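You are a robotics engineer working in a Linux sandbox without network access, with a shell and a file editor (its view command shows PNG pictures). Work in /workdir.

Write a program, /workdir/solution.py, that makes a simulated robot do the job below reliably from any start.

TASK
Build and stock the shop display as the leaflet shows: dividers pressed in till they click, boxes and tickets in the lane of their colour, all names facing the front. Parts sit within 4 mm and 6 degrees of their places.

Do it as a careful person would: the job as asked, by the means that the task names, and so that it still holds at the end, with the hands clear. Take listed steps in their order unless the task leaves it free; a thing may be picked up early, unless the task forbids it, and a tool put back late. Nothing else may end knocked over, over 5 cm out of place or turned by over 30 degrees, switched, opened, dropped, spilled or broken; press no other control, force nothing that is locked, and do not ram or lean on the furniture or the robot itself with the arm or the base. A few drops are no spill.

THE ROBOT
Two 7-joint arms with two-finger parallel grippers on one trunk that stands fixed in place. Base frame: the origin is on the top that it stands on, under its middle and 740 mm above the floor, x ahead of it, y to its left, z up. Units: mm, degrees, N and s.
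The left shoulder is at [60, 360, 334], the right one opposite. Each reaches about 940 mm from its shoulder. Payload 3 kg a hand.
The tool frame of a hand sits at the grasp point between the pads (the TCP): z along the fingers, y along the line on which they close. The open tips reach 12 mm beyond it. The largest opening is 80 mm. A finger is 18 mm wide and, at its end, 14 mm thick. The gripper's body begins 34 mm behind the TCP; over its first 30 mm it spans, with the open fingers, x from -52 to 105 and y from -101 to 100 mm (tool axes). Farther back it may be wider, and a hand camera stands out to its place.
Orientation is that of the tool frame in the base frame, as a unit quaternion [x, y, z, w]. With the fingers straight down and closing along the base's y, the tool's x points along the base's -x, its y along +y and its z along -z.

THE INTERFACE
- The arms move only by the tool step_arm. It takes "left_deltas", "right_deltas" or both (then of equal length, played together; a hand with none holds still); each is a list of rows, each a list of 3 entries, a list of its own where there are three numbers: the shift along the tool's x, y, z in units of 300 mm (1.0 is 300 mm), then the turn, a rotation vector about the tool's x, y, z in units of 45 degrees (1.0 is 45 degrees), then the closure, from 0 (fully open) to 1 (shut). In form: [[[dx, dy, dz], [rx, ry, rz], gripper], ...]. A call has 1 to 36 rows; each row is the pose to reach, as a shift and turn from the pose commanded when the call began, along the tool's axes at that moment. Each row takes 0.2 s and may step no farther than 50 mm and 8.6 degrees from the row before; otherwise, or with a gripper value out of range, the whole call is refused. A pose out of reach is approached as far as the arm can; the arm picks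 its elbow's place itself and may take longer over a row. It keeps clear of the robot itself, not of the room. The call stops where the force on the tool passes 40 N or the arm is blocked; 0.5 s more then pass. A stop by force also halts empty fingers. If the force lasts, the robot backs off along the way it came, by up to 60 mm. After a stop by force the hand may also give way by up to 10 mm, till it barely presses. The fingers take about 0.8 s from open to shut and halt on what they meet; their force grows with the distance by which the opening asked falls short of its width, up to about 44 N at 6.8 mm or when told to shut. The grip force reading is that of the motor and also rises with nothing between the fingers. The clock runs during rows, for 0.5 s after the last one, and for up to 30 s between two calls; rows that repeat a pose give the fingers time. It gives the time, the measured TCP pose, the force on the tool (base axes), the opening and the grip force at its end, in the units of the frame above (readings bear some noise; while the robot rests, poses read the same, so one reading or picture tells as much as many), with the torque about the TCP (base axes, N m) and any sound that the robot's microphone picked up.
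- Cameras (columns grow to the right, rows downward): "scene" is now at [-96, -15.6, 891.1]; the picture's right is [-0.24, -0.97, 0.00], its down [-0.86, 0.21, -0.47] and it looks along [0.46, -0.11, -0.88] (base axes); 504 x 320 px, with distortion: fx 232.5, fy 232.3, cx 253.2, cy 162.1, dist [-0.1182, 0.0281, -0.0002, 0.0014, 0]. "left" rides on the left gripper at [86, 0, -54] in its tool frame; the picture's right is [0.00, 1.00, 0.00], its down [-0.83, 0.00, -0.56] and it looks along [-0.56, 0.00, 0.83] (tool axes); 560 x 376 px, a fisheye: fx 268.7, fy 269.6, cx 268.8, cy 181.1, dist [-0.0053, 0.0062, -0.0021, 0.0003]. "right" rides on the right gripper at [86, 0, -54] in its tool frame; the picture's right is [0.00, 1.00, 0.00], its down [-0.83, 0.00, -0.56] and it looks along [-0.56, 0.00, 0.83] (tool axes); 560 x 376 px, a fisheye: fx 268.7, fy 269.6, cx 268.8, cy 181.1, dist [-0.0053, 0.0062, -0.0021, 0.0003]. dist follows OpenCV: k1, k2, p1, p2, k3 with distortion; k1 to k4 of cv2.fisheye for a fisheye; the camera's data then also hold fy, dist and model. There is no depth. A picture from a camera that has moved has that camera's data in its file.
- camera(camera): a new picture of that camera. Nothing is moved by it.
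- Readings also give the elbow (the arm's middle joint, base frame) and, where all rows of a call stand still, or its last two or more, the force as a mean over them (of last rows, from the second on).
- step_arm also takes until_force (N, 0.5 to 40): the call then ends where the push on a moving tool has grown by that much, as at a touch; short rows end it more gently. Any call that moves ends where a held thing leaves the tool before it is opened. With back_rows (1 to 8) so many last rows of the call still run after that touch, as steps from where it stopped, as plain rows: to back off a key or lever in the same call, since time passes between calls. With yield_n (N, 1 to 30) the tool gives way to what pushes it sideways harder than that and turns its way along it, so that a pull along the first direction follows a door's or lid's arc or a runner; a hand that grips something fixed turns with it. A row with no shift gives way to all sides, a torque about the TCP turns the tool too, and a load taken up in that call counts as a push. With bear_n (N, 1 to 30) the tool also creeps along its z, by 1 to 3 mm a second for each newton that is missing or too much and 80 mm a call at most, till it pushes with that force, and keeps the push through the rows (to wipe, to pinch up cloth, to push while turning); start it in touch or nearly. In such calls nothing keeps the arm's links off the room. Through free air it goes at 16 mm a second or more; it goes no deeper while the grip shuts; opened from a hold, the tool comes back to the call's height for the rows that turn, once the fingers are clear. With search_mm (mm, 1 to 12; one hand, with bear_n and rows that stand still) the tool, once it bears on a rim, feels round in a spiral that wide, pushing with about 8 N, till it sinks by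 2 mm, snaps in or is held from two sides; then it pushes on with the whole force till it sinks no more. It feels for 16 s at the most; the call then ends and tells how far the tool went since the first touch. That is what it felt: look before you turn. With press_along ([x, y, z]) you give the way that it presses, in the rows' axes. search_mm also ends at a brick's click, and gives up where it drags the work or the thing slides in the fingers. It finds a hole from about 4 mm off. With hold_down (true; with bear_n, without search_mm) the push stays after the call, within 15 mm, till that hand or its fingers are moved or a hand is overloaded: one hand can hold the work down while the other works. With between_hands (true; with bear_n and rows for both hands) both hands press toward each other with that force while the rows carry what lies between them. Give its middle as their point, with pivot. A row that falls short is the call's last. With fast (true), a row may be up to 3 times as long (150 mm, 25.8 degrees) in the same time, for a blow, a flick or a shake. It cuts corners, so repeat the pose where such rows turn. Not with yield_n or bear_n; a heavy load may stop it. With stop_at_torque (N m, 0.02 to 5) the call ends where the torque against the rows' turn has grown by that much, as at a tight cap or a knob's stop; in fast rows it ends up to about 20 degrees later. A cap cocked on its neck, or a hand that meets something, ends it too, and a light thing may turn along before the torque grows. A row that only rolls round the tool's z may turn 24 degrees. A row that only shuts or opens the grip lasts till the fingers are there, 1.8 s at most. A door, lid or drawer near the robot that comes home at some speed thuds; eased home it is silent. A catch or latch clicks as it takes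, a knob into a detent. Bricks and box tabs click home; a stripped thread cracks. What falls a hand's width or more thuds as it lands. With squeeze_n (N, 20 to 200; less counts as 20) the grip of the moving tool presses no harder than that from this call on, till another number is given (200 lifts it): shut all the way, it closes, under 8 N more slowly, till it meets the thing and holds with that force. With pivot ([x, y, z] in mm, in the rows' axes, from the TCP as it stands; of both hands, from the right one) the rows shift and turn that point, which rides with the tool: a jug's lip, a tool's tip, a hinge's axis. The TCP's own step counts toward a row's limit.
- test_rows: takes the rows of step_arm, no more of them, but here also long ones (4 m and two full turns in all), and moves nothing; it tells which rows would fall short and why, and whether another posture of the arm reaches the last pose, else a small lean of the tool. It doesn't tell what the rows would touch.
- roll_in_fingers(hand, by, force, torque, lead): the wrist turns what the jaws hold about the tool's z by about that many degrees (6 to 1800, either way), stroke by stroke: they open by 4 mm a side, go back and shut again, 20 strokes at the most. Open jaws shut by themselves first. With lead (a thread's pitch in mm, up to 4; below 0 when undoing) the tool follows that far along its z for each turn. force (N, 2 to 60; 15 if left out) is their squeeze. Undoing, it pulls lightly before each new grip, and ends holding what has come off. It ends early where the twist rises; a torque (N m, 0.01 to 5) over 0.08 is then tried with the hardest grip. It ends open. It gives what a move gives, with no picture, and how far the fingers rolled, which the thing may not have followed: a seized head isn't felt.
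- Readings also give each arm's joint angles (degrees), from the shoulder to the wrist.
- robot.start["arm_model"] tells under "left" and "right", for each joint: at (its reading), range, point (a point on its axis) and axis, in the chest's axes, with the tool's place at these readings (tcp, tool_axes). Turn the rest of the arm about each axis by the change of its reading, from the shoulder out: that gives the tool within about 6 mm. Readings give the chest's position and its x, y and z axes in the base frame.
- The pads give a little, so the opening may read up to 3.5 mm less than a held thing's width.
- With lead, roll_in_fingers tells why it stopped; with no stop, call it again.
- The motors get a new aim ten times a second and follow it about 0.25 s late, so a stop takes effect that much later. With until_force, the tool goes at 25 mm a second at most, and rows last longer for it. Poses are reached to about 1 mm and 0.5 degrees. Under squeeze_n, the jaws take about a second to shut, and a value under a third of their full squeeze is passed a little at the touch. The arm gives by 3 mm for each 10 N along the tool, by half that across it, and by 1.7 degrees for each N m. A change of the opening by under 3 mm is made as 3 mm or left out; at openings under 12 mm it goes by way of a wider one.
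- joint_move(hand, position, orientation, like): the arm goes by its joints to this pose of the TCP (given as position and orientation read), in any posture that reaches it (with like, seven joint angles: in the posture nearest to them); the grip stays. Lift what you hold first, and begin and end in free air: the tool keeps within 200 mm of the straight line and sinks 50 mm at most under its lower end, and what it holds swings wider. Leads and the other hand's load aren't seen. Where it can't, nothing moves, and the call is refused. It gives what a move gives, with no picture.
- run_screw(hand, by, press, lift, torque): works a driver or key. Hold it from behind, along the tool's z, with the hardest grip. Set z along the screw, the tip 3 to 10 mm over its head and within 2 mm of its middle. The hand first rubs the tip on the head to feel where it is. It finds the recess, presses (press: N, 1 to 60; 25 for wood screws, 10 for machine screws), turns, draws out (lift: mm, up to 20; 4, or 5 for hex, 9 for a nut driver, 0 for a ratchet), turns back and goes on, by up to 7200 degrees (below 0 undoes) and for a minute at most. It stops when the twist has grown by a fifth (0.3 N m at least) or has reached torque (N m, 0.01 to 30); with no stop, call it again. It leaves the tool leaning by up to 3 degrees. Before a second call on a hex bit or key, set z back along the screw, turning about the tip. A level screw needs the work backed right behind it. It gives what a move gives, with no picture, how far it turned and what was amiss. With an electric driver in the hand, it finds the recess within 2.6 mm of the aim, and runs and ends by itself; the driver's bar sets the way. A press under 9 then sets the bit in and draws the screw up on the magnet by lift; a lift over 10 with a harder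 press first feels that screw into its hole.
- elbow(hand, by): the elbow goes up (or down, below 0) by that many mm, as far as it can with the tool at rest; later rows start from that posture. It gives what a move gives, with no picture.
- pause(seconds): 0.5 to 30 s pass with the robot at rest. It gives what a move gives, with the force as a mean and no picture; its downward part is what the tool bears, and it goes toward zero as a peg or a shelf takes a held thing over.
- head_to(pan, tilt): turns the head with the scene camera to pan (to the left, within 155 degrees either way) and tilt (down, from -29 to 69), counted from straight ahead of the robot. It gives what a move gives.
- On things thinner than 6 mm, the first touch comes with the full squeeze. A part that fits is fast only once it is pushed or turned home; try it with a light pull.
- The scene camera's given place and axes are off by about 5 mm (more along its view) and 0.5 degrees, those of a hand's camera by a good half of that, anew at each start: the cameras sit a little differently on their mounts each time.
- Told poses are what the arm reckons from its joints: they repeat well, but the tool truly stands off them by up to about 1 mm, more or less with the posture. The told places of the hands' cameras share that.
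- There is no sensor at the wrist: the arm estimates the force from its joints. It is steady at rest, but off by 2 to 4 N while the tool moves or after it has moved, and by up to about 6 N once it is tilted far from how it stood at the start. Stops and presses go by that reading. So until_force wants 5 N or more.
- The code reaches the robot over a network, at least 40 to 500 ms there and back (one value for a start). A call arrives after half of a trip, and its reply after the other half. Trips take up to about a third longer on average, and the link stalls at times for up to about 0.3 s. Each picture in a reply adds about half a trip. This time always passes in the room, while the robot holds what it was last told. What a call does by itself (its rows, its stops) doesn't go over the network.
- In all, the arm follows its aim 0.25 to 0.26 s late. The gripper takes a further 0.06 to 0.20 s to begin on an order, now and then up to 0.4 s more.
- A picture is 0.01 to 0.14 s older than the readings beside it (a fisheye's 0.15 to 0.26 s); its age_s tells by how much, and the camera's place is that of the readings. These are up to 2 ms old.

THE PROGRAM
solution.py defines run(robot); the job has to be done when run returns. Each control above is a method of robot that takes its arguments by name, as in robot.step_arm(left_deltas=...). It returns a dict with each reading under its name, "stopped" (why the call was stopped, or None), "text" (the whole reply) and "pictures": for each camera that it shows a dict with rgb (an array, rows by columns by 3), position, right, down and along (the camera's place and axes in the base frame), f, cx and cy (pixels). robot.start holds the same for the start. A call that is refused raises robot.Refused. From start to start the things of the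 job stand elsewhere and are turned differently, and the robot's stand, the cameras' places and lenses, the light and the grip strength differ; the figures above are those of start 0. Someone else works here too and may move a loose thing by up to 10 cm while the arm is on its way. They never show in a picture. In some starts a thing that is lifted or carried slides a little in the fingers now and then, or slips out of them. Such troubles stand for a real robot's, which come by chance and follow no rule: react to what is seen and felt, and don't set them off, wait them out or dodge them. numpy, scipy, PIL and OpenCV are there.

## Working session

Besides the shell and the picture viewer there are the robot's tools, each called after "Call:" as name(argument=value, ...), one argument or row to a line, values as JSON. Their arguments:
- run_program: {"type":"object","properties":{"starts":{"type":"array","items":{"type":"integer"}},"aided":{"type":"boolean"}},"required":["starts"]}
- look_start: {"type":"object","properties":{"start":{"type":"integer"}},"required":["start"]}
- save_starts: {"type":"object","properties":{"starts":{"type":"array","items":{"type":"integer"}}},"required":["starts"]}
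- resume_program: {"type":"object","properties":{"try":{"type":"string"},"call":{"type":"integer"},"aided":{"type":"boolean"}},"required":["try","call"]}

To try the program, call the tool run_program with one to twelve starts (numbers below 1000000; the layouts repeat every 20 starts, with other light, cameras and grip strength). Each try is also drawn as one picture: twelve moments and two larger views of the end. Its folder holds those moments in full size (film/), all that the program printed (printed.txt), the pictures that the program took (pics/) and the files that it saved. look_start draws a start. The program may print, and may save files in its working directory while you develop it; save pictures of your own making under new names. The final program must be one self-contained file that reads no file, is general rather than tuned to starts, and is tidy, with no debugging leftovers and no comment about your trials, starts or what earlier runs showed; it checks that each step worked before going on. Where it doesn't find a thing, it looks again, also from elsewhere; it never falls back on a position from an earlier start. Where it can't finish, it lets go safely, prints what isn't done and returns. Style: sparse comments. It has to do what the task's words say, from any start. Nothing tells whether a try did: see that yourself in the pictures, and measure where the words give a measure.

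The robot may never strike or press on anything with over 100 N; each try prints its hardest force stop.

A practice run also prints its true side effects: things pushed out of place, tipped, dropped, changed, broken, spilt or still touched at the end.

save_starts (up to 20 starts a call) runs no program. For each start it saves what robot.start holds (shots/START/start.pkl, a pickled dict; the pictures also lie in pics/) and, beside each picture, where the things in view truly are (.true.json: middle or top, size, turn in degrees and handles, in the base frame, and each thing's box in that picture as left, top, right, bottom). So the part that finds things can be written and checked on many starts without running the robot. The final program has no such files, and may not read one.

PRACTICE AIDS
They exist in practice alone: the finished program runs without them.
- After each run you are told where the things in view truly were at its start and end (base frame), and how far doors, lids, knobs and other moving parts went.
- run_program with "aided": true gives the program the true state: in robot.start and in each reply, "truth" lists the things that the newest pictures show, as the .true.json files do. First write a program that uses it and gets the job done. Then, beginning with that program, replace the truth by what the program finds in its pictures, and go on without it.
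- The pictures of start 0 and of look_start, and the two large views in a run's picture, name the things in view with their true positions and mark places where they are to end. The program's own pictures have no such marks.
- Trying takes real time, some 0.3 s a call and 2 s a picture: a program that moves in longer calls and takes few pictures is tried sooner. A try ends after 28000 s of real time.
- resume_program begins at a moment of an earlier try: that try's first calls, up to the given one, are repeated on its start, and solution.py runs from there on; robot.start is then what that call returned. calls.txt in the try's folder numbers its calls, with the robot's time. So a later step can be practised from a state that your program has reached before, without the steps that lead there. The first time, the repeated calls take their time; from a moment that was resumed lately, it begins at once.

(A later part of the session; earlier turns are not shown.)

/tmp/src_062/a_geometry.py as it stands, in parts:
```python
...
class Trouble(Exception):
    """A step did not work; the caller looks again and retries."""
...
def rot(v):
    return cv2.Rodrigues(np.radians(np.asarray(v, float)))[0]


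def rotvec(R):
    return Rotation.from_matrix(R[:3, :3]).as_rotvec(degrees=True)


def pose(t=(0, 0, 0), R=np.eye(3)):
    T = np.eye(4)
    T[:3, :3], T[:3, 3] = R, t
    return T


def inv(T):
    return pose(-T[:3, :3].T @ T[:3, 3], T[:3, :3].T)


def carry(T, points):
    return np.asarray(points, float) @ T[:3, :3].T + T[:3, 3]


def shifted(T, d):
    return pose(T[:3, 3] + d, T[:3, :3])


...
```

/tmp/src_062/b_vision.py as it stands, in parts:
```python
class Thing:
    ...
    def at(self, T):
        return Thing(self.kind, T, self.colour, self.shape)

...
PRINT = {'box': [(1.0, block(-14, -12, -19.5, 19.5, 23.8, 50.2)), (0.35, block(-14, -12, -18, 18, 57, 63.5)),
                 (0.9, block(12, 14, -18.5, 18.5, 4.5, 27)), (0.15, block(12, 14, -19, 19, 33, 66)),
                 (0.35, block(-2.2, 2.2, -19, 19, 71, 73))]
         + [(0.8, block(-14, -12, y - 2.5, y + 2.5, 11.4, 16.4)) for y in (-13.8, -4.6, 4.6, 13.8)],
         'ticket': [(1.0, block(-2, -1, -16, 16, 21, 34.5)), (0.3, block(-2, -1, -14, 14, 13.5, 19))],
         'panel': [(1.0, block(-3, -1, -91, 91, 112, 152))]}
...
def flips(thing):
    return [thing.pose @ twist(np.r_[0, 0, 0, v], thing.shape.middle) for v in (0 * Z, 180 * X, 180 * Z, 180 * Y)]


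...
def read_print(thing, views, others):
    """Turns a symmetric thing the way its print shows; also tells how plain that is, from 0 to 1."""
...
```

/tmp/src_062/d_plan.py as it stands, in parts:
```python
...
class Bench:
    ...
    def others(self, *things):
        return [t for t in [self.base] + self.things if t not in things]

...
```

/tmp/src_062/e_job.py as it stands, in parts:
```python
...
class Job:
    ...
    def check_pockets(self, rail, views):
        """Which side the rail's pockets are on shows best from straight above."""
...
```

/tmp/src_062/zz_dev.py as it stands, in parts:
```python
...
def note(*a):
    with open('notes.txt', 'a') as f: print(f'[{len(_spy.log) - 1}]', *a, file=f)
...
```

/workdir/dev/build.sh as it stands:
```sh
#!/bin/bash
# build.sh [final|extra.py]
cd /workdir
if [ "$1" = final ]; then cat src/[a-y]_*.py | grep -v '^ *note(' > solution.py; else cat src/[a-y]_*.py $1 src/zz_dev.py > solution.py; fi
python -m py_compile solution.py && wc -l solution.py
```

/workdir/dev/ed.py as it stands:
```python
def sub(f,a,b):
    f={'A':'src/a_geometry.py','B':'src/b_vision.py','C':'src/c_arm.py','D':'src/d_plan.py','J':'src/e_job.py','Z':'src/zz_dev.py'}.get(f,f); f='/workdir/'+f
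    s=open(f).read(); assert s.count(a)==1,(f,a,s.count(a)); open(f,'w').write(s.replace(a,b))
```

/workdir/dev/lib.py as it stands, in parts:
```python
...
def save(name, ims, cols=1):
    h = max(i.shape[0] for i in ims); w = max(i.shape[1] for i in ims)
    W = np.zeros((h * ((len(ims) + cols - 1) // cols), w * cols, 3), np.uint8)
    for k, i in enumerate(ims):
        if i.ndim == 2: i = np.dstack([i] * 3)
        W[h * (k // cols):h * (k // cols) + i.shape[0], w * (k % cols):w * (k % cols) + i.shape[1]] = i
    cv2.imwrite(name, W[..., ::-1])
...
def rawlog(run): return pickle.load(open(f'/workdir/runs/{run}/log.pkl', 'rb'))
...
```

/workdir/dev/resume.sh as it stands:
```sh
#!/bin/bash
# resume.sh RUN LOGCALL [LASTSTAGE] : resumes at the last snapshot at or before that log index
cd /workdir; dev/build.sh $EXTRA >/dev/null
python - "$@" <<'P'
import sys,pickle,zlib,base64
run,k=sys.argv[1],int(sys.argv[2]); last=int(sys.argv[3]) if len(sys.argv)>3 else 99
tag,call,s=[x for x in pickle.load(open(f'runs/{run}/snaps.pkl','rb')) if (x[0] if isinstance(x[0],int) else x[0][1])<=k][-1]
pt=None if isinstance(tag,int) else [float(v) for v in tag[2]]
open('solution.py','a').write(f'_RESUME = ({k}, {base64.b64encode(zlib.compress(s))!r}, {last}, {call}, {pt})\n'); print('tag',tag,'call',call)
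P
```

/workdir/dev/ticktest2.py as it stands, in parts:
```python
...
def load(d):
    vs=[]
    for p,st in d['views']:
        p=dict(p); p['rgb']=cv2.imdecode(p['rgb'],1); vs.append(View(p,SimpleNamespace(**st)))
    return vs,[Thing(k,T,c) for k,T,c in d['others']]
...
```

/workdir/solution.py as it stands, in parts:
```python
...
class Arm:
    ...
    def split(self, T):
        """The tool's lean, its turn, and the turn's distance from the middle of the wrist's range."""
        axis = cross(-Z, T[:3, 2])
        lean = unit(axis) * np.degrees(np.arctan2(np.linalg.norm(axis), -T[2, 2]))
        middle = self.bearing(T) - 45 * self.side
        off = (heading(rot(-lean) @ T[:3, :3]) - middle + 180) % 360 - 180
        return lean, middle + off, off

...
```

```bash
cd /workdir && awk '/STEP \(.ticket., .teal/{f=1} f' runs/062_start280/notes.txt | cut -c1-250 | head -70; cat dev/lib.py
```

```text
[484] STEP ('ticket', 'teal', (-45.7, 54.0, 13)) 1
[493] plan [('teal ticket', 'right', [0.0, 0.0, 34.0], 40, [203.0, 220.0, 9.0])] 16
[497] pick teal ticket right [ 0.  0. 34.] -0.0 [-0.  0.  0.] moved [-1.13  1.45 -0.03] [-0.   -0.04 -0.01] 0.67 62 <err [-1.2  1.2 -0. ] yaw 0 tilt 0>
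[500] grasp teal ticket right 40 39.7 [ 0.  -0.4  1.2] <err [-1.2  0.2 -0. ] yaw 0 tilt 0>
[505] held teal ticket <err [-0.   0.7  0.3] yaw 0 tilt 0>
[505] hold teal ticket ([-0.3, 0.1, -1.3], [-0.0, 2.0, -0.0], 0.93, 47) ([-0.3, 0.1, -1.3], [-0.0, 2.0, -0.0], 0.93, 47)
[507] lower ticket True 0.1 [ 1.  -0.4  1.6] 
[509] STEP ('ticket', 'teal', (-45.7, 54.0, 13)) 2
[514] plan [('teal ticket', 'right', [-5.0, 0.0, 44.0], 40, [258.0, 15.0, 28.0])] 6
[517] pick teal ticket right [-5.17  0.   43.88] -0.0 [ -13.    0. -179.] moved [ 2.16 -0.19 -0.09] [-0.    0.04 -0.  ] 0.66 62 <err [ 2.  -0.4 -0.1] yaw 0 tilt 0>
[520] grasp teal ticket right 40 39.1 [-0.6 -1.1  2.4] <err [ 2.  -0.4 -0.1] yaw 0 tilt 0>
[523] STOP stopped in row 3 (right hand): the held thing left the tool; the commanded pose is now the measured one
[523] TROUBLE stopped in row 3 (right hand): the held thing left the tool
[542] stock [('purple ticket', array([203., 299.,  28.]), 0, 0.81, 0.82), ('teal ticket', array([203., 220.,  29.]), -180, 0.78, 0.74)]
[542] STEP ('ticket', 'purple', (-45.7, -54.0, 13)) 1
[551] TEST right hand would fall short: row 7, 8 (row 7: the arm is stretched; short by 19.0 mm and 0.0 degrees; another posture of the arm r
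[552] TEST right hand would fall short: row 7 (row 7: the arm is stretched; short by 20.0 mm and 0.0 degrees; another posture of the arm reac
[553] plan [('purple ticket', 'right', [0.0, 0.0, 34.0], 40, [205.0, 140.0, 9.0])] 24
[556] pick purple ticket right [ 0.  0. 34.] -0.0 [-0. 60.  0.] moved [ 0.09  1.38 -0.  ] [-0.01  0.02 -0.24] 0.83 37 <err [ 0.1  0.3 -0.2] yaw -0 tilt 0>
[559] grasp purple ticket right 40 39.5 [-0.8  2.3  3.6] <err [ 0.1  0.3 -0.2] yaw 0 tilt 0>
[561] TEST right hand would fall short: row 4, 5 (row 4: the arm is stretched; short by 23.0 mm and 0.0 degrees; another posture of the arm r
[562] TEST right hand would fall short: row 4, 5 (row 4: the arm is stretched; short by 23.0 mm and 0.0 degrees; another posture of the arm r
[566] held purple ticket <err [-1.9 -0.2  0.5] yaw 0 tilt 4>
[566] hold purple ticket ([1.8, 0.0, 0.2], [0.0, 1.0, -0.0], 0.47, 22) ([1.8, 0.0, 0.2], [0.0, 1.0, -0.0], 0.47, 22)
[568] lower ticket True 12.5 [-0.8 -0.8  0.4] 
[569] lower ticket True 12.5 [ 0.  -1.2 -0.4] 
[571] held purple ticket <err [-1.4 -0.5  1.1] yaw 0 tilt 4>
[571] hold purple ticket ([1.5, -0.0, 0.2], [0.0, 1.0, -0.0], 0.45, 21) ([2.2, 0.0, -11.9], [0.0, 2.0, -0.0], 0.64, 35)
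[573] lower ticket True 12.5 [ 0.1 -1.5  0.6] 
[574] lower ticket True 12.4 [-0.1 -1.7 -0.3] 
[576] held purple ticket <err [-1.4 -0.3  0. ] yaw 0 tilt 3>
[576] hold purple ticket ([1.9, 0.0, 0.0], [-0.0, -1.0, 0.0], 0.71, 25) ([2.7, 0.0, -12.0], [-0.0, -1.0, 0.0], 0.7, 33)
[578] lower ticket True 12.5 [ 0.1 -1.5  0.5] 
[579] lower ticket True 12.5 [-0.5 -1.6  0.1] 
[581] held purple ticket <err [-2.1  0.3  0.6] yaw -0 tilt 3>
[581] hold purple ticket ([2.0, 0.0, 0.3], [0.0, 0.0, -0.0], 0.47, 21) ([2.6, -0.0, -12.1], [-0.0, 0.0, 0.0], 0.64, 33)
[583] lower ticket True 12.3 [ 0.1 -0.2  0.5] 
[584] lower ticket True 12.3 [-0.1  0.3  0. ] 
[586] held purple ticket <err [-1.3 -0.3 -0.2] yaw -0 tilt 3>
[586] hold purple ticket ([1.0, 0.0, 0.1], [0.0, 2.0, -0.0], 0.66, 31) ([2.8, -0.0, -12.0], [-0.0, -1.0, 0.0], 0.74, 34)
[588] lower ticket True 12.4 [ 0.4 -1.3 -0.5] 
[589] lower ticket True 12.3 [ 0.2 -1.6  0.3] 
[591] held purple ticket <err [-1.3 -0.8  0.6] yaw 0 tilt 3>
[591] hold purple ticket ([1.4, 0.0, 0.1], [0.0, 1.0, -0.0], 0.53, 26) ([2.0, 0.0, -11.9], [-0.0, 2.0, 0.0], 0.66, 36)
[593] lower ticket True 11.0 [-0.4  0.3  0.2] 
[594] lower ticket True 0.3 [ 0.7 -0.8 -1.1] 
[596] STEP ('ticket', 'purple', (-45.7, -54.0, 13)) 2
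[603] plan [('purple ticket', 'left', [-4.0, 0.0, 44.0], 40, [258.0, -93.0, 28.0])] 14
[606] pick purple ticket left [-4.4   0.   43.64] -0.0 [ -22.    0. -179.] moved [-1.67 -0.27 -0.13] [-0.01 -0.    0.3 ] 0.93 62 <err [ 0.1 -0.5 -0.1] yaw 0 tilt 0>
[609] grasp purple ticket left 40 39.3 [ 0.8 -0.5 -1.1] <err [ 0.1  0.5 -0.1] yaw 0 tilt 0>
[614] held purple ticket <err [ 0.2  0.3 -0.6] yaw -0 tilt 1>
[614] hold purple ticket ([0.9, -0.0, 0.4], [-0.0, -1.0, 0.0], 0.77, 24) ([0.9, -0.0, 0.4], [-0.0, -1.0, 0.0], 0.77, 24)
[614] base [0.61 0.22 0.22] [-0.06  0.07  0.  ] 0.34 106
[618] lower ticket False -0.5 [-1.  -0.5  0.9] 
[628] pocket purple left (0, 0, 0) <err [ 0.4 -0.7 -0.3] yaw -0 tilt 3>
[628] STEP ('ticket', 'teal', (-45.7, 54.0, 13)) 3
[634] front teal ticket 0 0.007097798914362702 0.8156957553144548 [ 72.73 -57.08  76.99] <err [-29.   -6.5 -14.1] yaw 100 tilt 0>
[641] plan [('teal ticket', 'right', [-15.0, 10.0, 19.0], 38, [257.0, 182.0, 9.0])] 36
[644] pick teal ticket right [-15.14   9.79  19.  ] -0.0 [-9. 35.  8.] moved [4.49 1.13 0.06] [-0.15  0.23  1.78] 0.0 103 <err [-24.5  -5.4 -14.1] yaw 101 tilt 0>
[654] TROUBLE the teal ticket is not where it was
[673] stock [('teal ticket', array([203., 220.,  28.]), -180, 0.65, 0.75)]
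[673] STEP ('ticket', 'teal', (-45.7, 54.0, 13)) 4
[676] front teal ticket 0.7541857550651825 0.7741354287755374 0.7027707715978411 [-0.45 -7.84 -5.46] <err [ 3.2 -0.2 -0. ] yaw -5 tilt 0>
[683] plan [('teal ticket', 'right', [-6.0, 0.0, 43.0], 40, [258.0, 15.0, 28.0])] 13
[686] pick teal ticket right [-5.6   0.   43.28] -0.0 [ 1. 12. -5.] moved [-0.8   0.15 -0.15] [-0.64  0.06  4.53] 0.9 50 <err [ 2.4 -0.1 -0.2] yaw -1 tilt 0>
[689] grasp teal ticket right 40 39.1 [0.2 0.2 1.5] <err [ 2.4 -1.1 -0.2] yaw -1 tilt 1>
[694] held teal ticket <err [-2.5  0.5 -0.5] yaw -1 tilt 8>
[694] hold teal ticket ([1.6, 0.0, -0.7], [0.0, -1.0, 0.0], 0.8, 23) ([1.6, 0.0, -0.7], [0.0, -1.0, 0.0], 0.8, 23)
[694] base [-0.32 -0.25  0.06] [0.01 0.09 0.18] 0.63 55
[698] lower ticket True 1.5 [ 0.4 -0.6  1. ] 
import glob, pickle, sys, time
import numpy as np, cv2
for _f in sorted(glob.glob('/workdir/src/[a-y]_*.py')):
    exec(compile(open(_f).read(), _f, 'exec'), globals())
np.set_printoptions(precision=2, suppress=True, linewidth=160)
def loadlog(d):
    L = pickle.load(open(d + '/log.pkl', 'rb'))
    for n, k, r in L[1:]:
        for p in r['pictures'].values(): p['rgb'] = cv2.imdecode(p['rgb'], 1)
    return L
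class FakeRobot:
    Refused = RuntimeError
    def __init__(s, L): s.start = L[0][2]
def views_of(L, arms=None):
    arms = arms or {n: Arm(FakeRobot(L), n) for n in ('left', 'right')}
    out = {'left': [], 'right': [], 'scene': []}
    for i, (n, k, r) in enumerate(L[1:], 1):
        if 'left_position' in r:
            for a in arms.values(): a.read(r)
        if n == 'camera':
            c = k['camera']; v = View(r['pictures'][c], arms.get(c)); v.call = i; out[c].append(v)
    return arms, out
KIND = {'rail': 'rail', 'panel': 'panel', 'box': 'box', 'ticket': 'ticket', 'divider': 'divider'}
def truths(r):
    out = []
    for t in r['truth']:
        k = t['name'].split()[-1]
        if k not in KIND: continue
        S = dict(rail=RAIL, panel=PANEL, box=BOX, ticket=TICKET, divider=DIVIDER)[k]
        R = rot(Z * (t['yaw'] + 90))
        out.append((k, t['name'].split()[0] if k in ('box', 'ticket') else k, S, pose(np.array(t['centre']) - R @ S.middle, R), t))
    return out
def true_base(r):
    t = [t for t in r['truth'] if t['name'] == 'teal price ticket'][0]['centre']
    return pose((t[0] + 100, t[1] - 260, 9.))
def save(name, ims, cols=1):
    h = max(i.shape[0] for i in ims); w = max(i.shape[1] for i in ims)
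    W = np.zeros((h * ((len(ims) + cols - 1) // cols), w * cols, 3), np.uint8)
    for k, i in enumerate(ims):
        if i.ndim == 2: i = np.dstack([i] * 3)
        W[h * (k // cols):h * (k // cols) + i.shape[0], w * (k % cols):w * (k % cols) + i.shape[1]] = i
    cv2.imwrite(name, W[..., ::-1])
def overlay(v, items, sc=3, gamma=1., pad=15, crop=True):
    im = cv2.resize((255 * (v.rgb / 255.) ** gamma).astype(np.uint8), None, fx=sc, fy=sc, interpolation=cv2.INTER_CUBIC)
    Q = []
    for S, T in items:
        eye = carry(inv(T), v.camera()[:3, 3]); k = ~S.hides(eye, S.at)
        q = np.round((v.project(carry(T, S.at[k])) + .5) * sc - .5).astype(int)
        q = q[(q[:, 0] >= 0) & (q[:, 1] >= 0) & (q[:, 0] < im.shape[1]) & (q[:, 1] < im.shape[0])]
        im[q[:, 1], q[:, 0]] = (255, 255, 0); Q.append(q)
    Q = np.concatenate(Q)
    if crop and len(Q):
        lo = np.maximum(Q.min(0) - pad * sc, 0); hi = Q.max(0) + pad * sc; im = im[lo[1]:hi[1], lo[0]:hi[0]]
    return np.ascontiguousarray(im[::-1, ::-1] if v.arm else im)
SURVEYS = sorted(glob.glob('/workdir/runs/008_*') + glob.glob('/workdir/runs/009_*'))
def note(*a): print(*a)
def truth(t): return ''
def restore(run, k):
    src = open('/workdir/src/zz_dev.py').read(); a = src.index('def _restore'); g = dict(globals(), _pickle=pickle)
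    exec(src[a:src.index('_install, _ready')], g)
    L = [pickle.load(open(f'/workdir/runs/{run}/log.pkl', 'rb'))[0]]
    if 'arm_model' not in L[0][2]: L = [(0, 0, pickle.load(open('/workdir/shots/0/start.pkl', 'rb')))]
    job = Job(FakeRobot(L)); g['_restore'](job, [x for x in pickle.load(open(f'/workdir/runs/{run}/snaps.pkl', 'rb')) if x[0] == k][0][2])
    return job
from types import SimpleNamespace
def cases(who, runs=None):
    for f in sorted(glob.glob('/workdir/dev/data/*.pkl')):
        run = f.split('/')[-1][:-4]
        if runs and not any(r in run for r in runs): continue
        L = pickle.load(open(f'/workdir/runs/{run}/log.pkl', 'rb'))
        for c in pickle.load(open(f, 'rb')):
            if c['who'] != who: continue
            mk = lambda t: Thing(t[0], t[1], t[2], FRAMED_RAIL if t[3] else None)
            def view(call, st):
                p = dict(L[call][2]['pictures'][st['name']]); p['rgb'] = cv2.imdecode(p['rgb'], 1); return View(p, SimpleNamespace(**st))
            th = mk(c['thing']); tr = [x for x in L[c['views'][-1][0]][2].get('truth', []) if x['name'].endswith(th.kind)]
            tr = min(tr, key=lambda x: np.linalg.norm(th.middle - x['centre'])) if tr else None
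            yield SimpleNamespace(run=run, call=c['call'], thing=th, others=[mk(o) for o in c['others']], hold=c['hold'], truth=tr,
                                  get=lambda c=c, view=view: [view(*v) for v in c['views']])
STEPS = [s for st in STAGES for s in st]
def snap(run, call):
    tags = [x[0] for x in pickle.load(open(f'/workdir/runs/{run}/snaps.pkl', 'rb')) if isinstance(x[0], int) and x[0] <= call]
    return restore(run, tags[-1])
def blockers(b, shape, T, without=()):
    out = []
    for t in b.fixed + b.furniture + b.holders + b.others(*without):
        d = min(t.distance(carry(T, shape.at)).min(), shape.distance(carry(inv(T) @ t.pose, t.shape.at)).min())
        if d < 3: out.append(f'{t}:{d:.0f}')
    z = carry(T, shape.at)[:, 2].min()
    return out + [f'table:{z:.0f}'] * bool(z < 2)
def why(job, t, only=lambda g: True):
    for n, g in enumerate(GRIPS[t.kind]):
        tool = t.pose @ g.pose
        if abs(tool[2, 1]) < .75 and tool[2, 2] < -.25 and only(g):
            print(n, g.pose[:3, 3].round(), 'w', g.width, 'lean', round(angle(tool[:3, 2], -Z)), ''.join(a.name[0] for a in job.arms if a.reaches(tool)), blockers(job.bench, hand(g.width + 10), tool, [t]))
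def view_at(job, L, c):
    name = L[c][1]['camera']; a = getattr(job, name); a.read(next(L[i][2] for i in range(c, -1, -1) if 'left_position' in L[i][2]))
    p = dict(L[c][2]['pictures'][name]); p['rgb'] = cv2.imdecode(p['rgb'], 1); return View(p, a)
def rawlog(run): return pickle.load(open(f'/workdir/runs/{run}/log.pkl', 'rb'))
_restore0 = restore
def restore(run, k):
    job = _restore0(run, k)
    for t in job.bench.things: t.plain = max(t.plain, 0.0)
    return job
```

```bash
cd /workdir && awk '/STEP \(.ticket., .teal/{f=1} f' runs/062_start280/notes.txt | cut -c1-250 | sed -n 70,110p; cat > /tmp/v.py <<'P'
import sys; sys.path.insert(0,'/workdir/dev')
from lib import *
run=sys.argv[1]; L=rawlog(run); ims=[]
for c in map(int,sys.argv[2:]):
    while L[c][0]!='camera': c+=1
    im=cv2.imdecode(list(L[c][2]['pictures'].values())[0]['rgb'],1)[::-1,::-1].copy(); cv2.putText(im,str(c),(5,20),0,.7,(255,255,0),2); ims.append(im)
    print(c,[(t['name'],t['centre'],t['yaw'],t['tilt']) for t in L[c][2].get('truth',[]) if 'ticket' in t['name']])
save('/tmp/v.png',ims,3)
P
python /tmp/v.py 062_start278 712 718 722 734 741 760
```

```text
[698] lower ticket True 1.5 [ 0.4 -0.6  1. ] 
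[713] pocket teal left None <err [-7.5 -2.7 -8.4] yaw -0 tilt 14>
[721] pocket teal right None <err [-7.  -1.4 -9.9] yaw 0 tilt 14>
[721] TROUBLE the teal ticket does not sit right
[732] track [-0.44  0.45  0.  ] [ 0.   -0.    0.24] 0.7357361771650549 360.6983023806432
[742] stock []
[759] stock []
[769] stock []
[783] stock []
[793] stock []
[793] STEP ('ticket', 'teal', (-45.7, 54.0, 13)) 5
[801] pocket teal left None <err [-8.2 -2.4 -8.4] yaw 0 tilt 14>
[809] pocket teal right None <err [-7.6 -1.1 -9.9] yaw 0 tilt 14>
[826] stock []
[836] stock []
[850] stock []
[860] stock []
[872] stock []
[887] stock []
[902] stock []
[902] TROUBLE it is nowhere to be seen
[918] stock []
[935] stock []
[945] stock []
[959] stock []
[969] stock []
[969] STEP ('ticket', 'teal', (-45.7, 54.0, 13)) 6
[977] pocket teal left None <err [-8.2 -2.4 -8.4] yaw 0 tilt 14>
[985] pocket teal right None <err [-7.6 -1.1 -9.9] yaw 0 tilt 14>
[1002] stock []
[1012] stock []
[1026] stock []
[1036] stock []
[1048] stock []
[1063] stock []
[1078] stock []
[1078] TROUBLE it is nowhere to be seen
[1094] stock []
[1111] stock []
[1121] stock []
[1135] stock []
714 [('teal price ticket', [257.0, 15.0, 41.0], -90.0, 1), ('orange price ticket', [220.0, 108.0, 29.0], -6.0, 90), ('purple price ticket', [256.0, -93.0, 41.0], -90.0, 1)]
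718 [('teal price ticket', [257.0, 15.0, 41.0], -90.0, 1), ('orange price ticket', [220.0, 108.0, 29.0], -6.0, 90), ('purple price ticket', [256.0, -93.0, 41.0], -90.0, 1)]
724 [('teal price ticket', [257.0, 15.0, 41.0], -90.0, 1), ('orange price ticket', [220.0, 108.0, 29.0], -6.0, 90), ('purple price ticket', [256.0, -93.0, 41.0], -90.0, 1)]
734 [('teal price ticket', [257.0, 15.0, 41.0], -90.0, 1), ('orange price ticket', [220.0, 108.0, 29.0], -6.0, 90), ('purple price ticket', [256.0, -93.0, 41.0], -90.0, 1)]
741 [('teal price ticket', [257.0, 15.0, 41.0], -90.0, 1), ('orange price ticket', [257.0, -39.0, 85.0], 76.0, 90), ('purple price ticket', [256.0, -93.0, 41.0], -90.0, 1)]
760 [('teal price ticket', [257.0, 14.0, 41.0], -90.0, 0), ('orange price ticket', [258.0, -39.0, 42.0], 0.0, 90), ('purple price ticket', [257.0, -93.0, 41.0], -90.0, 0)]
```

View /tmp/v.png

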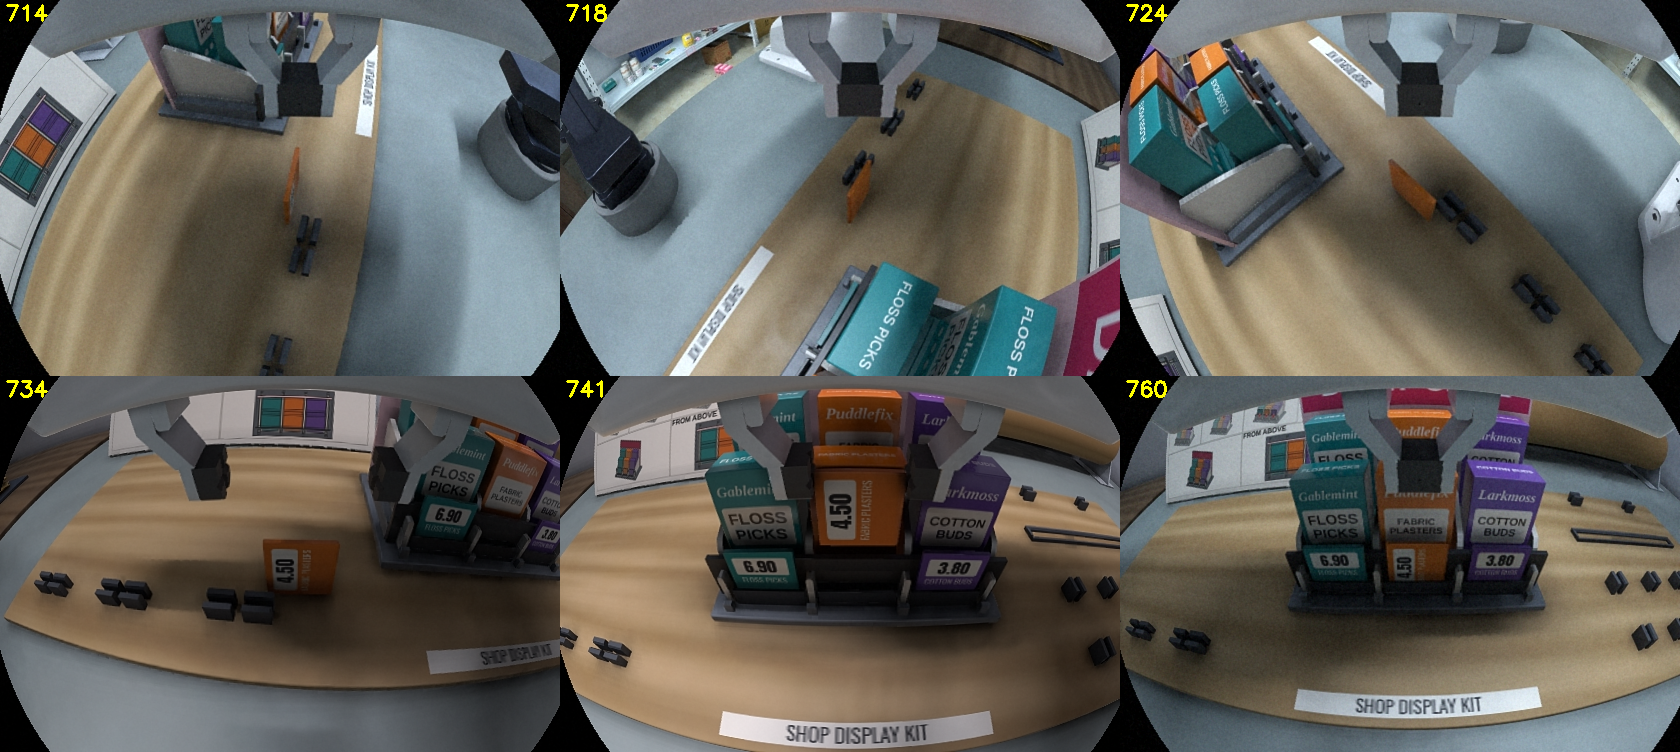

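```bash
cd /workdir && python - <<'P'
import sys; sys.path.insert(0,'dev')
from ed import sub
sub('J', """            ahead = shifted(tool, -4 * seat[:3, 0])
""", """            ahead = shifted(tool, -8 * seat[:3, 0])
""")
sub('J', """        across = thing.pose[:3, 1 if thing.kind != 'divider' or not thing.upright else 0]
        yaw, far = np.degrees(np.arctan2(-across[0], across[1])), 220 if thing.kind == 'panel' else 170
""", """        facing = thing.pose[:3, :3] @ ((-Y if thing.kind == 'divider' else X) + 0.1 * Z)
        yaw, far = np.degrees(np.arctan2(facing[1], facing[0])), 220 if thing.kind == 'panel' else 170
""")
sub('J', """        if thing.kind in PRINT:
            seen.plain = read_print(seen, views, others)
""", """        if thing.kind in PRINT:
            seen.plain = read_print(seen, views, others, thing.handled)
""")
sub('J', "thing.plain = read_print(thing, views, bench.others(thing))", "thing.plain = read_print(thing, views, bench.others(thing), thing.handled)")
sub('J', """            self.check_pockets(thing, views)
""", """            self.check_pockets(thing, views)
        if thing.kind == 'ticket' and thing.handled:
            self.check_print(thing, views)
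""")
sub('J', """    def sweep(self, move):
""", """    def check_print(self, ticket, views):
        seen = ticket.at(ticket.pose)
        plain = read_print(seen, views, self.bench.others(ticket) + self.bench.barred, True)
        turn = inv(seen.pose) @ ticket.pose
        note('print', ticket.plain, plain, rotvec(turn))
        if ticket.plain < 0.25 or plain > max(ticket.plain / 2, 0.25):
            ticket.pose, ticket.plain = seen.pose, plain
            if not np.allclose(turn, np.eye(4)):
                if self.active.load is ticket or (giver := next((a for a in self.arms if a.load), None)):
                    pass
                raise Trouble(f'the {ticket} is the other way round')

    def sweep(self, move):
""")
sub('J', """                if self.active.load is ticket or (giver := next((a for a in self.arms if a.load), None)):
                    pass
""", """                for arm in (arm for arm in self.arms if arm.load):
                    arm.hold, arm.origin = turn @ arm.hold, None
""")
sub('J', """                if thing.kind == 'ticket' and thing.plain < 0.25:
                    thing.plain = read_print(seen, views, others)
                    turn = inv(thing.pose) @ seen.pose
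                    if not np.allclose(turn, np.eye(4)):
                        giver.hold, giver.origin = inv(turn) @ giver.hold, None
                        raise Trouble(f'the {thing} is the other way round')
""", """                if thing.kind == 'ticket':
                    self.check_print(thing, views)
""")
sub('B', "def read_print(thing, views, others):", "def read_print(thing, views, others, handled):")
sub('B', """    poses = flips(thing)
    if thing.kind == 'ticket':
""", """    poses, any_way = flips(thing), handled and thing.kind == 'ticket'
    if thing.kind == 'ticket':
""")
sub('B', """    misfit = (np.minimum(weight, 1) * (prints - ink / weight) ** 2).sum(1) - 25 * np.array([T[2, 2] for T in poses])
    best = misfit.argmin()
""", """    rise = np.array([T[2, 2] for T in poses])
    misfit = (np.minimum(weight, 1) * (prints - ink / weight) ** 2).sum(1) - (3 if any_way else 25) * rise
    best = misfit.argmin()
""")
sub('B', """    rivals = [k for k, T in enumerate(poses) if k != best and (T[2, 2] > 0.9 or poses[best][2, 2] < 0.9)]
""", """    rivals = [k for k in range(len(poses)) if k != best and (any_way or rise[k] > 0.9 or rise[best] < 0.9)]
""")
sub('D', """            elif thing.kind != 'panel':
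                known[0].pose = place
""", """            elif thing.kind != 'panel':
                known[0].pose = place
        elif thing.kind == 'ticket' and thing.upright and abs(turn) < 10:
            self.note_lean(thing)

    def note_lean(self, ticket):
        \"\"\"In a holder a ticket stands straight or leans with its foot in the slot; its top tells which.\"\"\"
        for T in (holder.pose for holder in self.holders if holder.kind == 'ticket holder'):
            x, y, z = carry(inv(T) @ ticket.pose, 38 * Z)
            if abs(x) < 6.5 and abs(y) < 8 and abs(z - 38) < 3:
                lean = np.degrees(x / 32) * (abs(x) > 2.5)
                facing = rot(Z * 180 * (ticket.pose[:3, 0] @ T[:3, 0] < 0))
                ticket.pose = T @ pose((x, y, 38), rot(lean * Y)) @ pose(-38 * Z, facing)
""")
P
grep -n "read_print" src/*.py dev/*.py | head -20; cat /tmp/drops.py; for r in 062_start27{4,5,6,7,8,9} 062_start28{0,1}; do echo $r $(grep -m1 "STEP ('ticket'" runs/$r/notes.txt | cut -c1-20); done
```

```text
src/b_vision.py:429:def read_print(thing, views, others, handled):
src/e_job.py:169:                thing.plain = read_print(thing, views, bench.others(thing), thing.handled)
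src/e_job.py:202:            seen.plain = read_print(seen, views, others, thing.handled)
src/e_job.py:346:        plain = read_print(seen, views, self.bench.others(ticket) + self.bench.barred, True)
dev/final_042.py:665:def read_print(thing, views, others):
dev/final_042.py:1466:                thing.plain = read_print(thing, views, bench.others(thing))
dev/final_042.py:1499:            seen.plain = read_print(seen, views, others)
dev/final_042.py:1680:                    thing.plain = read_print(seen, views, others)
dev/final_046.py:676:def read_print(thing, views, others):
dev/final_046.py:1493:                thing.plain = read_print(thing, views, bench.others(thing))
dev/final_046.py:1526:            seen.plain = read_print(seen, views, others)
dev/final_046.py:1723:                    thing.plain = read_print(seen, views, others)
_DROPS = {'divider': (5, 2)}; _LAST = 0; _SPAN = (110, 230)
062_start274 [383] STEP ('ticket'
062_start275 [383] STEP ('ticket'
062_start276 [480] STEP ('ticket'
062_start277 [363] STEP ('ticket'
062_start278 [545] STEP ('ticket'
062_start279 [423] STEP ('ticket'
062_start280 [452] STEP ('ticket'
062_start281 [394] STEP ('ticket'
```

```bash
cd /workdir && sed -i 's/_spy.start\[.time.\]))$/_spy.start["time"]) + globals().get("_SEED", 0))/' src/zz_dev.py && grep -n "_SEED" src/zz_dev.py && python dev/slips.py 034 040 045 047 048 049 050 061 062 | cut -c1-200
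```

```text
79:        _drop['rng'] = rng = np.random.default_rng(int(100 * sum(_spy.start['left_position']) + _spy.start["time"]) + globals().get("_SEED", 0))
034_start100 251 pick 9 w 25.3 dt 4.2 t 445.1 from [288.  214.6  72.5] moved [ -3. -82. 113.] [('orange plaster box', [258.0, 124.0, 22.0], 90)]
034_start101 268 pick 10 w 25.4 dt 2.6 t 439.0 from [388.1 179.   72.3] moved [  0.   0. 115.] [('teal floss box', [338.0, 189.0, 22.0], 90)]
040_start191 181 pick 6 w 3.3 dt 1.6 t 367.8 from [ 262.8 -278.7   41.8] moved [ 0. -0. 22.] 
040_start191 282 pick 10 w 25.5 dt 4.3 t 574.7 from [337.5 114.6  72.8] moved [ -1. -25. 127.] [('orange plaster box', [346.0, 138.0, 45.0], 39)]
040_start191 345 pick 12 w 25.5 dt 1.6 t 702.0 from [425.6 217.4  73.1] moved [ 0. -0. 22.] [('orange plaster box', [347.0, 138.0, 45.0], 39)]
040_start191 654 pick 21 w 39.2 dt 6.9 t 1336.8 from [248.2 200.4  53.2] moved [ 5.  0. 51.] [('purple price ticket', [253.0, 224.0, 20.0], 119)]
045_start235 443 pick 16 w 39.0 dt 12.3 t 865.2 from [248.8 199.8  53.5] moved [10.  0. 17.] 
045_start239 94 pick 2 w 4.0 dt 3.4 t 194.4 from [ 257.1 -331.6   63.2] moved [ 0. -0. 87.] 
050_start243 257 pick 10 w 45.2 dt 1.7 t 484.9 from [407.9 177.9  72.3] moved [-1. -0. 22.] 
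050_start247 516 pick 19 w 39.2 dt 12.1 t 964.0 from [211.2 198.2  50.9] moved [  23. -237.   72.] [('purple price ticket', [241.0, 11.0, 11.0], 90)]
050_start247 566 pick 20 w 37.0 dt 6.3 t 1077.9 from [241.6  11.7  21.5] moved [140.  29. 254.] [('purple price ticket', [294.0, -46.0, 28.0], 90)]
061_start271 446 pick 15 w 4.0 dt 4.8 t 735.8 from [ 452.  -520.9  154.1] moved [-33. 215. 159.] [('back panel', [356.0, -337.0, 21.0], 83)]
062_start278 92 pick 2 w 4.0 dt 1.9 t 196.7 from [ 256.6 -279.8   61.8] moved [-0.  0. 22.] 
062_start278 294 pick 10 w 25.5 dt 5.7 t 602.2 from [288.2 216.   72.6] moved [  -4. -130.  127.] [('orange plaster box', [255.0, 86.0, 44.0], 63)]
062_start278 557 pick 19 w 39.0 dt 5.1 t 1217.7 from [197.7 141.2  52.7] moved [  32. -109.  131.] [('orange price ticket', [219.0, 108.0, 29.0], 90)]
062_start280 340 pick 11 w 25.4 dt 3.5 t 623.0 from [388.3 299.3  72.9] moved [ -0.   0. 137.] 
062_start280 523 pick 17 w 39.1 dt 4.0 t 966.5 from [210.4 220.2  53.3] moved [-1. -0. 93.] 
```

```bash
cd /workdir && dev/resume.sh 062_start278 711
```

```text
tag 711 call 711
```

Call:
resume_program(
  try="062_start278",
  call=711,
  aided=true,
)

```text
start 278: the program ran to its end; ended at 1740 s after 87 calls; force stops 0; side effects: none; picture: runs/063_start278/film.png
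truly, at the start (base frame, mm): front rail middle [379.0, -312.0, 26.0], turned 84.0 degrees; back panel middle [410.0, -310.0, 85.0], turned -90.0 degrees; teal floss box middle [288.0, 300.0, 45.0], turned -84.0 degrees; teal floss box middle [388.0, 130.0, 45.0], turned -100.0 degrees; teal price ticket middle [203.0, 220.0, 28.0], turned -90.0 degrees; orange plaster box middle [288.0, 215.0, 45.0], turned -20.0 degrees; orange plaster box middle [406.0, 292.0, 45.0], turned 141.0 degrees; orange price ticket middle [203.0, 140.0, 28.0], turned -90.0 degrees; purple cotton bud box middle [288.0, 130.0, 45.0], turned -98.0 degrees; purple cotton bud box middle [388.0, 215.0, 45.0], turned -76.0 degrees; purple price ticket middle [203.0, 300.0, 28.0], turned -90.0 degrees; lane divider middle [233.0, -225.0, 42.0], turned -90.0 degrees; lane divider middle [233.0, -281.0, 42.0], turned -90.0 degrees; lane divider middle [233.0, -337.0, 42.0], turned -90.0 degrees; lane divider middle [233.0, -393.0, 42.0], turned -90.0 degrees; display leaflet middle [564.0, 228.0, 133.0], turned -92.0 degrees
truly, at the end (base frame, mm): front rail middle [258.0, -40.0, 35.0], turned -90.0 degrees; back panel middle [345.0, -40.0, 94.0], turned -90.0 degrees; teal floss box middle [322.0, 14.0, 90.0], turned -90.0 degrees; teal floss box middle [281.0, 14.0, 66.0], turned -90.0 degrees; teal price ticket middle [257.0, 15.0, 41.0], turned -90.0 degrees; orange plaster box middle [322.0, -40.0, 90.0], turned -90.0 degrees; orange plaster box middle [280.0, -38.0, 66.0], turned -90.0 degrees; orange price ticket middle [258.0, -40.0, 41.0], turned -90.0 degrees; purple cotton bud box middle [281.0, -93.0, 66.0], turned -90.0 degrees; purple cotton bud box middle [322.0, -94.0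, 90.0], turned -90.0 degrees; purple price ticket middle [257.0, -93.0, 41.0], turned -90.0 degrees; lane divider middle [303.0, 41.0, 51.0], turned -90.0 degrees; lane divider middle [303.0, -67.0, 51.0], turned -90.0 degrees; lane divider middle [303.0, -121.0, 51.0], turned -90.0 degrees; lane divider middle [303.0, -13.0, 51.0], turned -90.0 degrees
The display is built and stocked.
```

```bash
cd /workdir && cat > dev/multi.sh <<'E'
#!/bin/bash
# multi.sh EXTRA LASTSTAGE RUN:CALL ... : one build that resumes from any of these snapshots, with a random seed
cd /workdir; dev/build.sh $1 >/dev/null; shift
python - "$@" <<'P'
import sys,pickle,zlib,base64
last=int(sys.argv[1]); R={}
for a in sys.argv[2:]:
    run,k=a.split(':'); k=int(k)
    tag,call,s=[x for x in pickle.load(open(f'runs/{run}/snaps.pkl','rb')) if (x[0] if isinstance(x[0],int) else x[0][1])<=k][-1]
    pt=None if isinstance(tag,int) else [float(v) for v in tag[2]]
    t=float([l for l in open(f'runs/{run}/calls.txt') if l.split()[0]==str(call)][0].split()[1])
    R[t]=(k,base64.b64encode(zlib.compress(s)),last,call,pt); print(run,'call',call,'t',t)
open('solution.py','a').write(f'''_RESUMES = {R!r}
_run2 = run
def run(robot):
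    global _RESUME, _SEED
    _SEED = int.from_bytes(__import__('os').urandom(3), 'big')
    _RESUME = _RESUMES[min(_RESUMES, key=lambda t: abs(t - robot.start['time']))]
    _run2(robot)
''')
P
E
chmod +x dev/multi.sh; echo "_DROPS = {'ticket': (4, 2)}; _SPAN = (20, 300)" > /tmp/drops.py; dev/multi.sh /tmp/drops.py 5 062_start281:394 062_start274:383 062_start279:423
```

```text
062_start281 call 394 t 752.9
062_start274 call 383 t 636.9
062_start279 call 423 t 795.9
```

Call:
resume_program(
  try="062_start281",
  call=394,
  aided=true,
)

```text
start 281: the program ran to its end; ended at 1176 s after 209 calls; force stops 0; side effects: none; picture: runs/064_start281/film.png
truly, at the start (base frame, mm): front rail middle [324.0, -368.0, 26.0], turned 103.0 degrees; back panel middle [410.0, -260.0, 85.0], turned -90.0 degrees; teal floss box middle [288.0, 350.0, 45.0], turned -84.0 degrees; teal floss box middle [388.0, 180.0, 45.0], turned -100.0 degrees; teal price ticket middle [203.0, 270.0, 28.0], turned -90.0 degrees; orange plaster box middle [288.0, 265.0, 45.0], turned -20.0 degrees; orange plaster box middle [388.0, 350.0, 45.0], turned -90.0 degrees; orange price ticket middle [203.0, 190.0, 28.0], turned -90.0 degrees; purple cotton bud box middle [288.0, 180.0, 45.0], turned -98.0 degrees; purple cotton bud box middle [388.0, 265.0, 45.0], turned -76.0 degrees; purple price ticket middle [203.0, 350.0, 28.0], turned -90.0 degrees; lane divider middle [233.0, -175.0, 42.0], turned -90.0 degrees; lane divider middle [233.0, -231.0, 42.0], turned -90.0 degrees; lane divider middle [233.0, -287.0, 42.0], turned -90.0 degrees; lane divider middle [233.0, -343.0, 42.0], turned -90.0 degrees; display leaflet middle [570.0, 303.0, 133.0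], turned -91.0 degrees
truly, at the end (base frame, mm): front rail middle [258.0, 10.0, 35.0], turned -90.0 degrees; back panel middle [345.0, 10.0, 94.0], turned -90.0 degrees; teal floss box middle [323.0, 63.0, 90.0], turned -90.0 degrees; teal floss box middle [280.0, 64.0, 66.0], turned -90.0 degrees; teal price ticket middle [258.0, 64.0, 41.0], turned -90.0 degrees; orange plaster box middle [281.0, 9.0, 66.0], turned -90.0 degrees; orange plaster box middle [322.0, 9.0, 90.0], turned -90.0 degrees; orange price ticket middle [258.0, 9.0, 41.0], turned -90.0 degrees; purple cotton bud box middle [280.0, -44.0, 66.0], turned -90.0 degrees; purple cotton bud box middle [322.0, -45.0, 90.0], turned -90.0 degrees; purple price ticket middle [258.0, -44.0, 41.0], turned -90.0 degrees; lane divider middle [303.0, 91.0, 51.0], turned -90.0 degrees; lane divider middle [303.0, 37.0, 51.0], turned -90.0 degrees; lane divider middle [303.0, -17.0, 51.0], turned -90.0 degrees; lane divider middle [303.0, -71.0, 51.0], turned -90.0 degrees
The display is built and stocked.
```

Call:
resume_program(
  try="062_start281",
  call=394,
  aided=true,
)

```text
start 281: the program ran to its end; ended at 1633 s after 388 calls; force stops 0; side effects: none; picture: runs/065_start281/film.png
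truly, at the start (base frame, mm): front rail middle [324.0, -368.0, 26.0], turned 103.0 degrees; back panel middle [410.0, -260.0, 85.0], turned -90.0 degrees; teal floss box middle [288.0, 350.0, 45.0], turned -84.0 degrees; teal floss box middle [388.0, 180.0, 45.0], turned -100.0 degrees; teal price ticket middle [203.0, 270.0, 28.0], turned -90.0 degrees; orange plaster box middle [288.0, 265.0, 45.0], turned -20.0 degrees; orange plaster box middle [388.0, 350.0, 45.0], turned -90.0 degrees; orange price ticket middle [203.0, 190.0, 28.0], turned -90.0 degrees; purple cotton bud box middle [288.0, 180.0, 45.0], turned -98.0 degrees; purple cotton bud box middle [388.0, 265.0, 45.0], turned -76.0 degrees; purple price ticket middle [203.0, 350.0, 28.0], turned -90.0 degrees; lane divider middle [233.0, -175.0, 42.0], turned -90.0 degrees; lane divider middle [233.0, -231.0, 42.0], turned -90.0 degrees; lane divider middle [233.0, -287.0, 42.0], turned -90.0 degrees; lane divider middle [233.0, -343.0, 42.0], turned -90.0 degrees; display leaflet middle [570.0, 303.0, 133.0], turned -91.0 degrees
truly, at the end (base frame, mm): front rail middle [258.0, 10.0, 35.0], turned -90.0 degrees; back panel middle [345.0, 10.0, 94.0], turned -90.0 degrees; teal floss box middle [323.0, 63.0, 90.0], turned -90.0 degrees; teal floss box middle [280.0, 64.0, 66.0], turned -90.0 degrees; teal price ticket middle [258.0, 64.0, 41.0], turned -90.0 degrees; orange plaster box middle [281.0, 9.0, 66.0], turned -90.0 degrees; orange plaster box middle [322.0, 9.0, 90.0], turned -90.0 degrees; orange price ticket middle [258.0, 9.0, 41.0], turned -90.0 degrees; purple cotton bud box middle [280.0, -44.0, 66.0], turned -90.0 degrees; purple cotton bud box middle [322.0, -45.0, 90.0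], turned -90.0 degrees; purple price ticket middle [258.0, -45.0, 41.0], turned -90.0 degrees; lane divider middle [303.0, 91.0, 51.0], turned -90.0 degrees; lane divider middle [303.0, 37.0, 51.0], turned -90.0 degrees; lane divider middle [303.0, -17.0, 51.0], turned -90.0 degrees; lane divider middle [303.0, -71.0, 51.0], turned -90.0 degrees
Trouble with the teal ticket: the held thing left the tool.
Trouble with the teal ticket: the teal ticket is the other way round.
Trouble with the teal ticket: the teal ticket is the other way round.
Trouble with the teal ticket: the teal ticket is the other way round.
The display is built and stocked.
```

Call:
resume_program(
  try="062_start274",
  call=383,
  aided=true,
)

```text
start 274: the program ran to its end; ended at 1182 s after 285 calls; force stops 0; side effects: none; picture: runs/066_start274/film.png
truly, at the start (base frame, mm): front rail middle [390.0, -360.0, 26.0], turned -90.0 degrees; back panel middle [460.0, -360.0, 85.0], turned -90.0 degrees; teal floss box middle [338.0, 250.0, 45.0], turned -84.0 degrees; teal floss box middle [438.0, 80.0, 45.0], turned -100.0 degrees; teal price ticket middle [253.0, 170.0, 28.0], turned -90.0 degrees; orange plaster box middle [338.0, 165.0, 45.0], turned -20.0 degrees; orange plaster box middle [438.0, 250.0, 45.0], turned -90.0 degrees; orange price ticket middle [253.0, 90.0, 28.0], turned -90.0 degrees; purple cotton bud box middle [338.0, 80.0, 45.0], turned -98.0 degrees; purple cotton bud box middle [455.0, 184.0, 45.0], turned 48.0 degrees; purple price ticket middle [253.0, 250.0, 28.0], turned -90.0 degrees; lane divider middle [283.0, -275.0, 42.0], turned -90.0 degrees; lane divider middle [283.0, -331.0, 42.0], turned -90.0 degrees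; lane divider middle [283.0, -387.0, 42.0], turned -90.0 degrees; lane divider middle [283.0, -443.0, 42.0], turned -90.0 degrees; display leaflet middle [615.0, 230.0, 133.0], turned -91.0 degrees
truly, at the end (base frame, mm): front rail middle [308.0, -90.0, 35.0], turned -90.0 degrees; back panel middle [395.0, -89.0, 94.0], turned -90.0 degrees; teal floss box middle [374.0, -36.0, 90.0], turned -90.0 degrees; teal floss box middle [330.0, -36.0, 66.0], turned -91.0 degrees; teal price ticket middle [307.0, -36.0, 41.0], turned -90.0 degrees; orange plaster box middle [330.0, -91.0, 66.0], turned -90.0 degrees; orange plaster box middle [374.0, -90.0, 90.0], turned -90.0 degrees; orange price ticket middle [307.0, -90.0, 41.0], turned -90.0 degrees; purple cotton bud box middle [331.0, -142.0, 66.0], turned -90.0 degrees; purple cotton bud box middle [375.0, -144.0, 90.0], turned -90.0 degrees; purple price ticket middle [307.0, -144.0, 41.0], turned -90.0 degrees; lane divider middle [353.0, -9.0, 51.0], turned -90.0 degrees; lane divider middle [353.0, -63.0, 51.0], turned -90.0 degrees; lane divider middle [353.0, -117.0, 51.0], turned -90.0 degrees; lane divider middle [353.0, -171.0, 51.0], turned -90.0 degrees; display base middle [353.0, -90.0, 34.0], turned -90.0 degrees
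Trouble with the orange ticket: the held thing left the tool.
Trouble with the purple ticket: the held thing left the tool.
The display is built and stocked.
```

Call:
resume_program(
  try="062_start274",
  call=383,
  aided=true,
)

```text
start 274: the program ran to its end; ended at 1157 s after 274 calls; force stops 0; side effects: none; picture: runs/067_start274/film.png
truly, at the start (base frame, mm): front rail middle [390.0, -360.0, 26.0], turned -90.0 degrees; back panel middle [460.0, -360.0, 85.0], turned -90.0 degrees; teal floss box middle [338.0, 250.0, 45.0], turned -84.0 degrees; teal floss box middle [438.0, 80.0, 45.0], turned -100.0 degrees; teal price ticket middle [253.0, 170.0, 28.0], turned -90.0 degrees; orange plaster box middle [338.0, 165.0, 45.0], turned -20.0 degrees; orange plaster box middle [438.0, 250.0, 45.0], turned -90.0 degrees; orange price ticket middle [253.0, 90.0, 28.0], turned -90.0 degrees; purple cotton bud box middle [338.0, 80.0, 45.0], turned -98.0 degrees; purple cotton bud box middle [455.0, 184.0, 45.0], turned 48.0 degrees; purple price ticket middle [253.0, 250.0, 28.0], turned -90.0 degrees; lane divider middle [283.0, -275.0, 42.0], turned -90.0 degrees; lane divider middle [283.0, -331.0, 42.0], turned -90.0 degrees; lane divider middle [283.0, -387.0, 42.0], turned -90.0 degrees; lane divider middle [283.0, -443.0, 42.0], turned -90.0 degrees; display leaflet middle [615.0, 230.0, 133.0], turned -91.0 degrees
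truly, at the end (base frame, mm): front rail middle [308.0, -90.0, 35.0], turned -90.0 degrees; back panel middle [395.0, -89.0, 94.0], turned -90.0 degrees; teal floss box middle [374.0, -36.0, 90.0], turned -90.0 degrees; teal floss box middle [330.0, -36.0, 66.0], turned -91.0 degrees; teal price ticket middle [307.0, -36.0, 41.0], turned -90.0 degrees; orange plaster box middle [330.0, -91.0, 66.0], turned -90.0 degrees; orange plaster box middle [374.0, -90.0, 90.0], turned -90.0 degrees; orange price ticket middle [307.0, -90.0, 41.0], turned -90.0 degrees; purple cotton bud box middle [331.0, -142.0, 66.0], turned -90.0 degrees; purple cotton bud box middle [375.0, -144.0, 90.0], turned -90.0 degrees; purple price ticket middle [308.0, -144.0, 41.0], turned -90.0 degrees; lane divider middle [353.0, -9.0, 51.0], turned -90.0 degrees; lane divider middle [353.0, -63.0, 51.0], turned -90.0 degrees; lane divider middle [353.0, -117.0, 51.0], turned -90.0 degrees; lane divider middle [353.0, -171.0, 51.0], turned -90.0 degrees; display base middle [353.0, -90.0, 34.0], turned -90.0 degrees
Trouble with the orange ticket: the held thing left the tool.
Trouble with the purple ticket: the held thing left the tool.
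The display is built and stocked.
```

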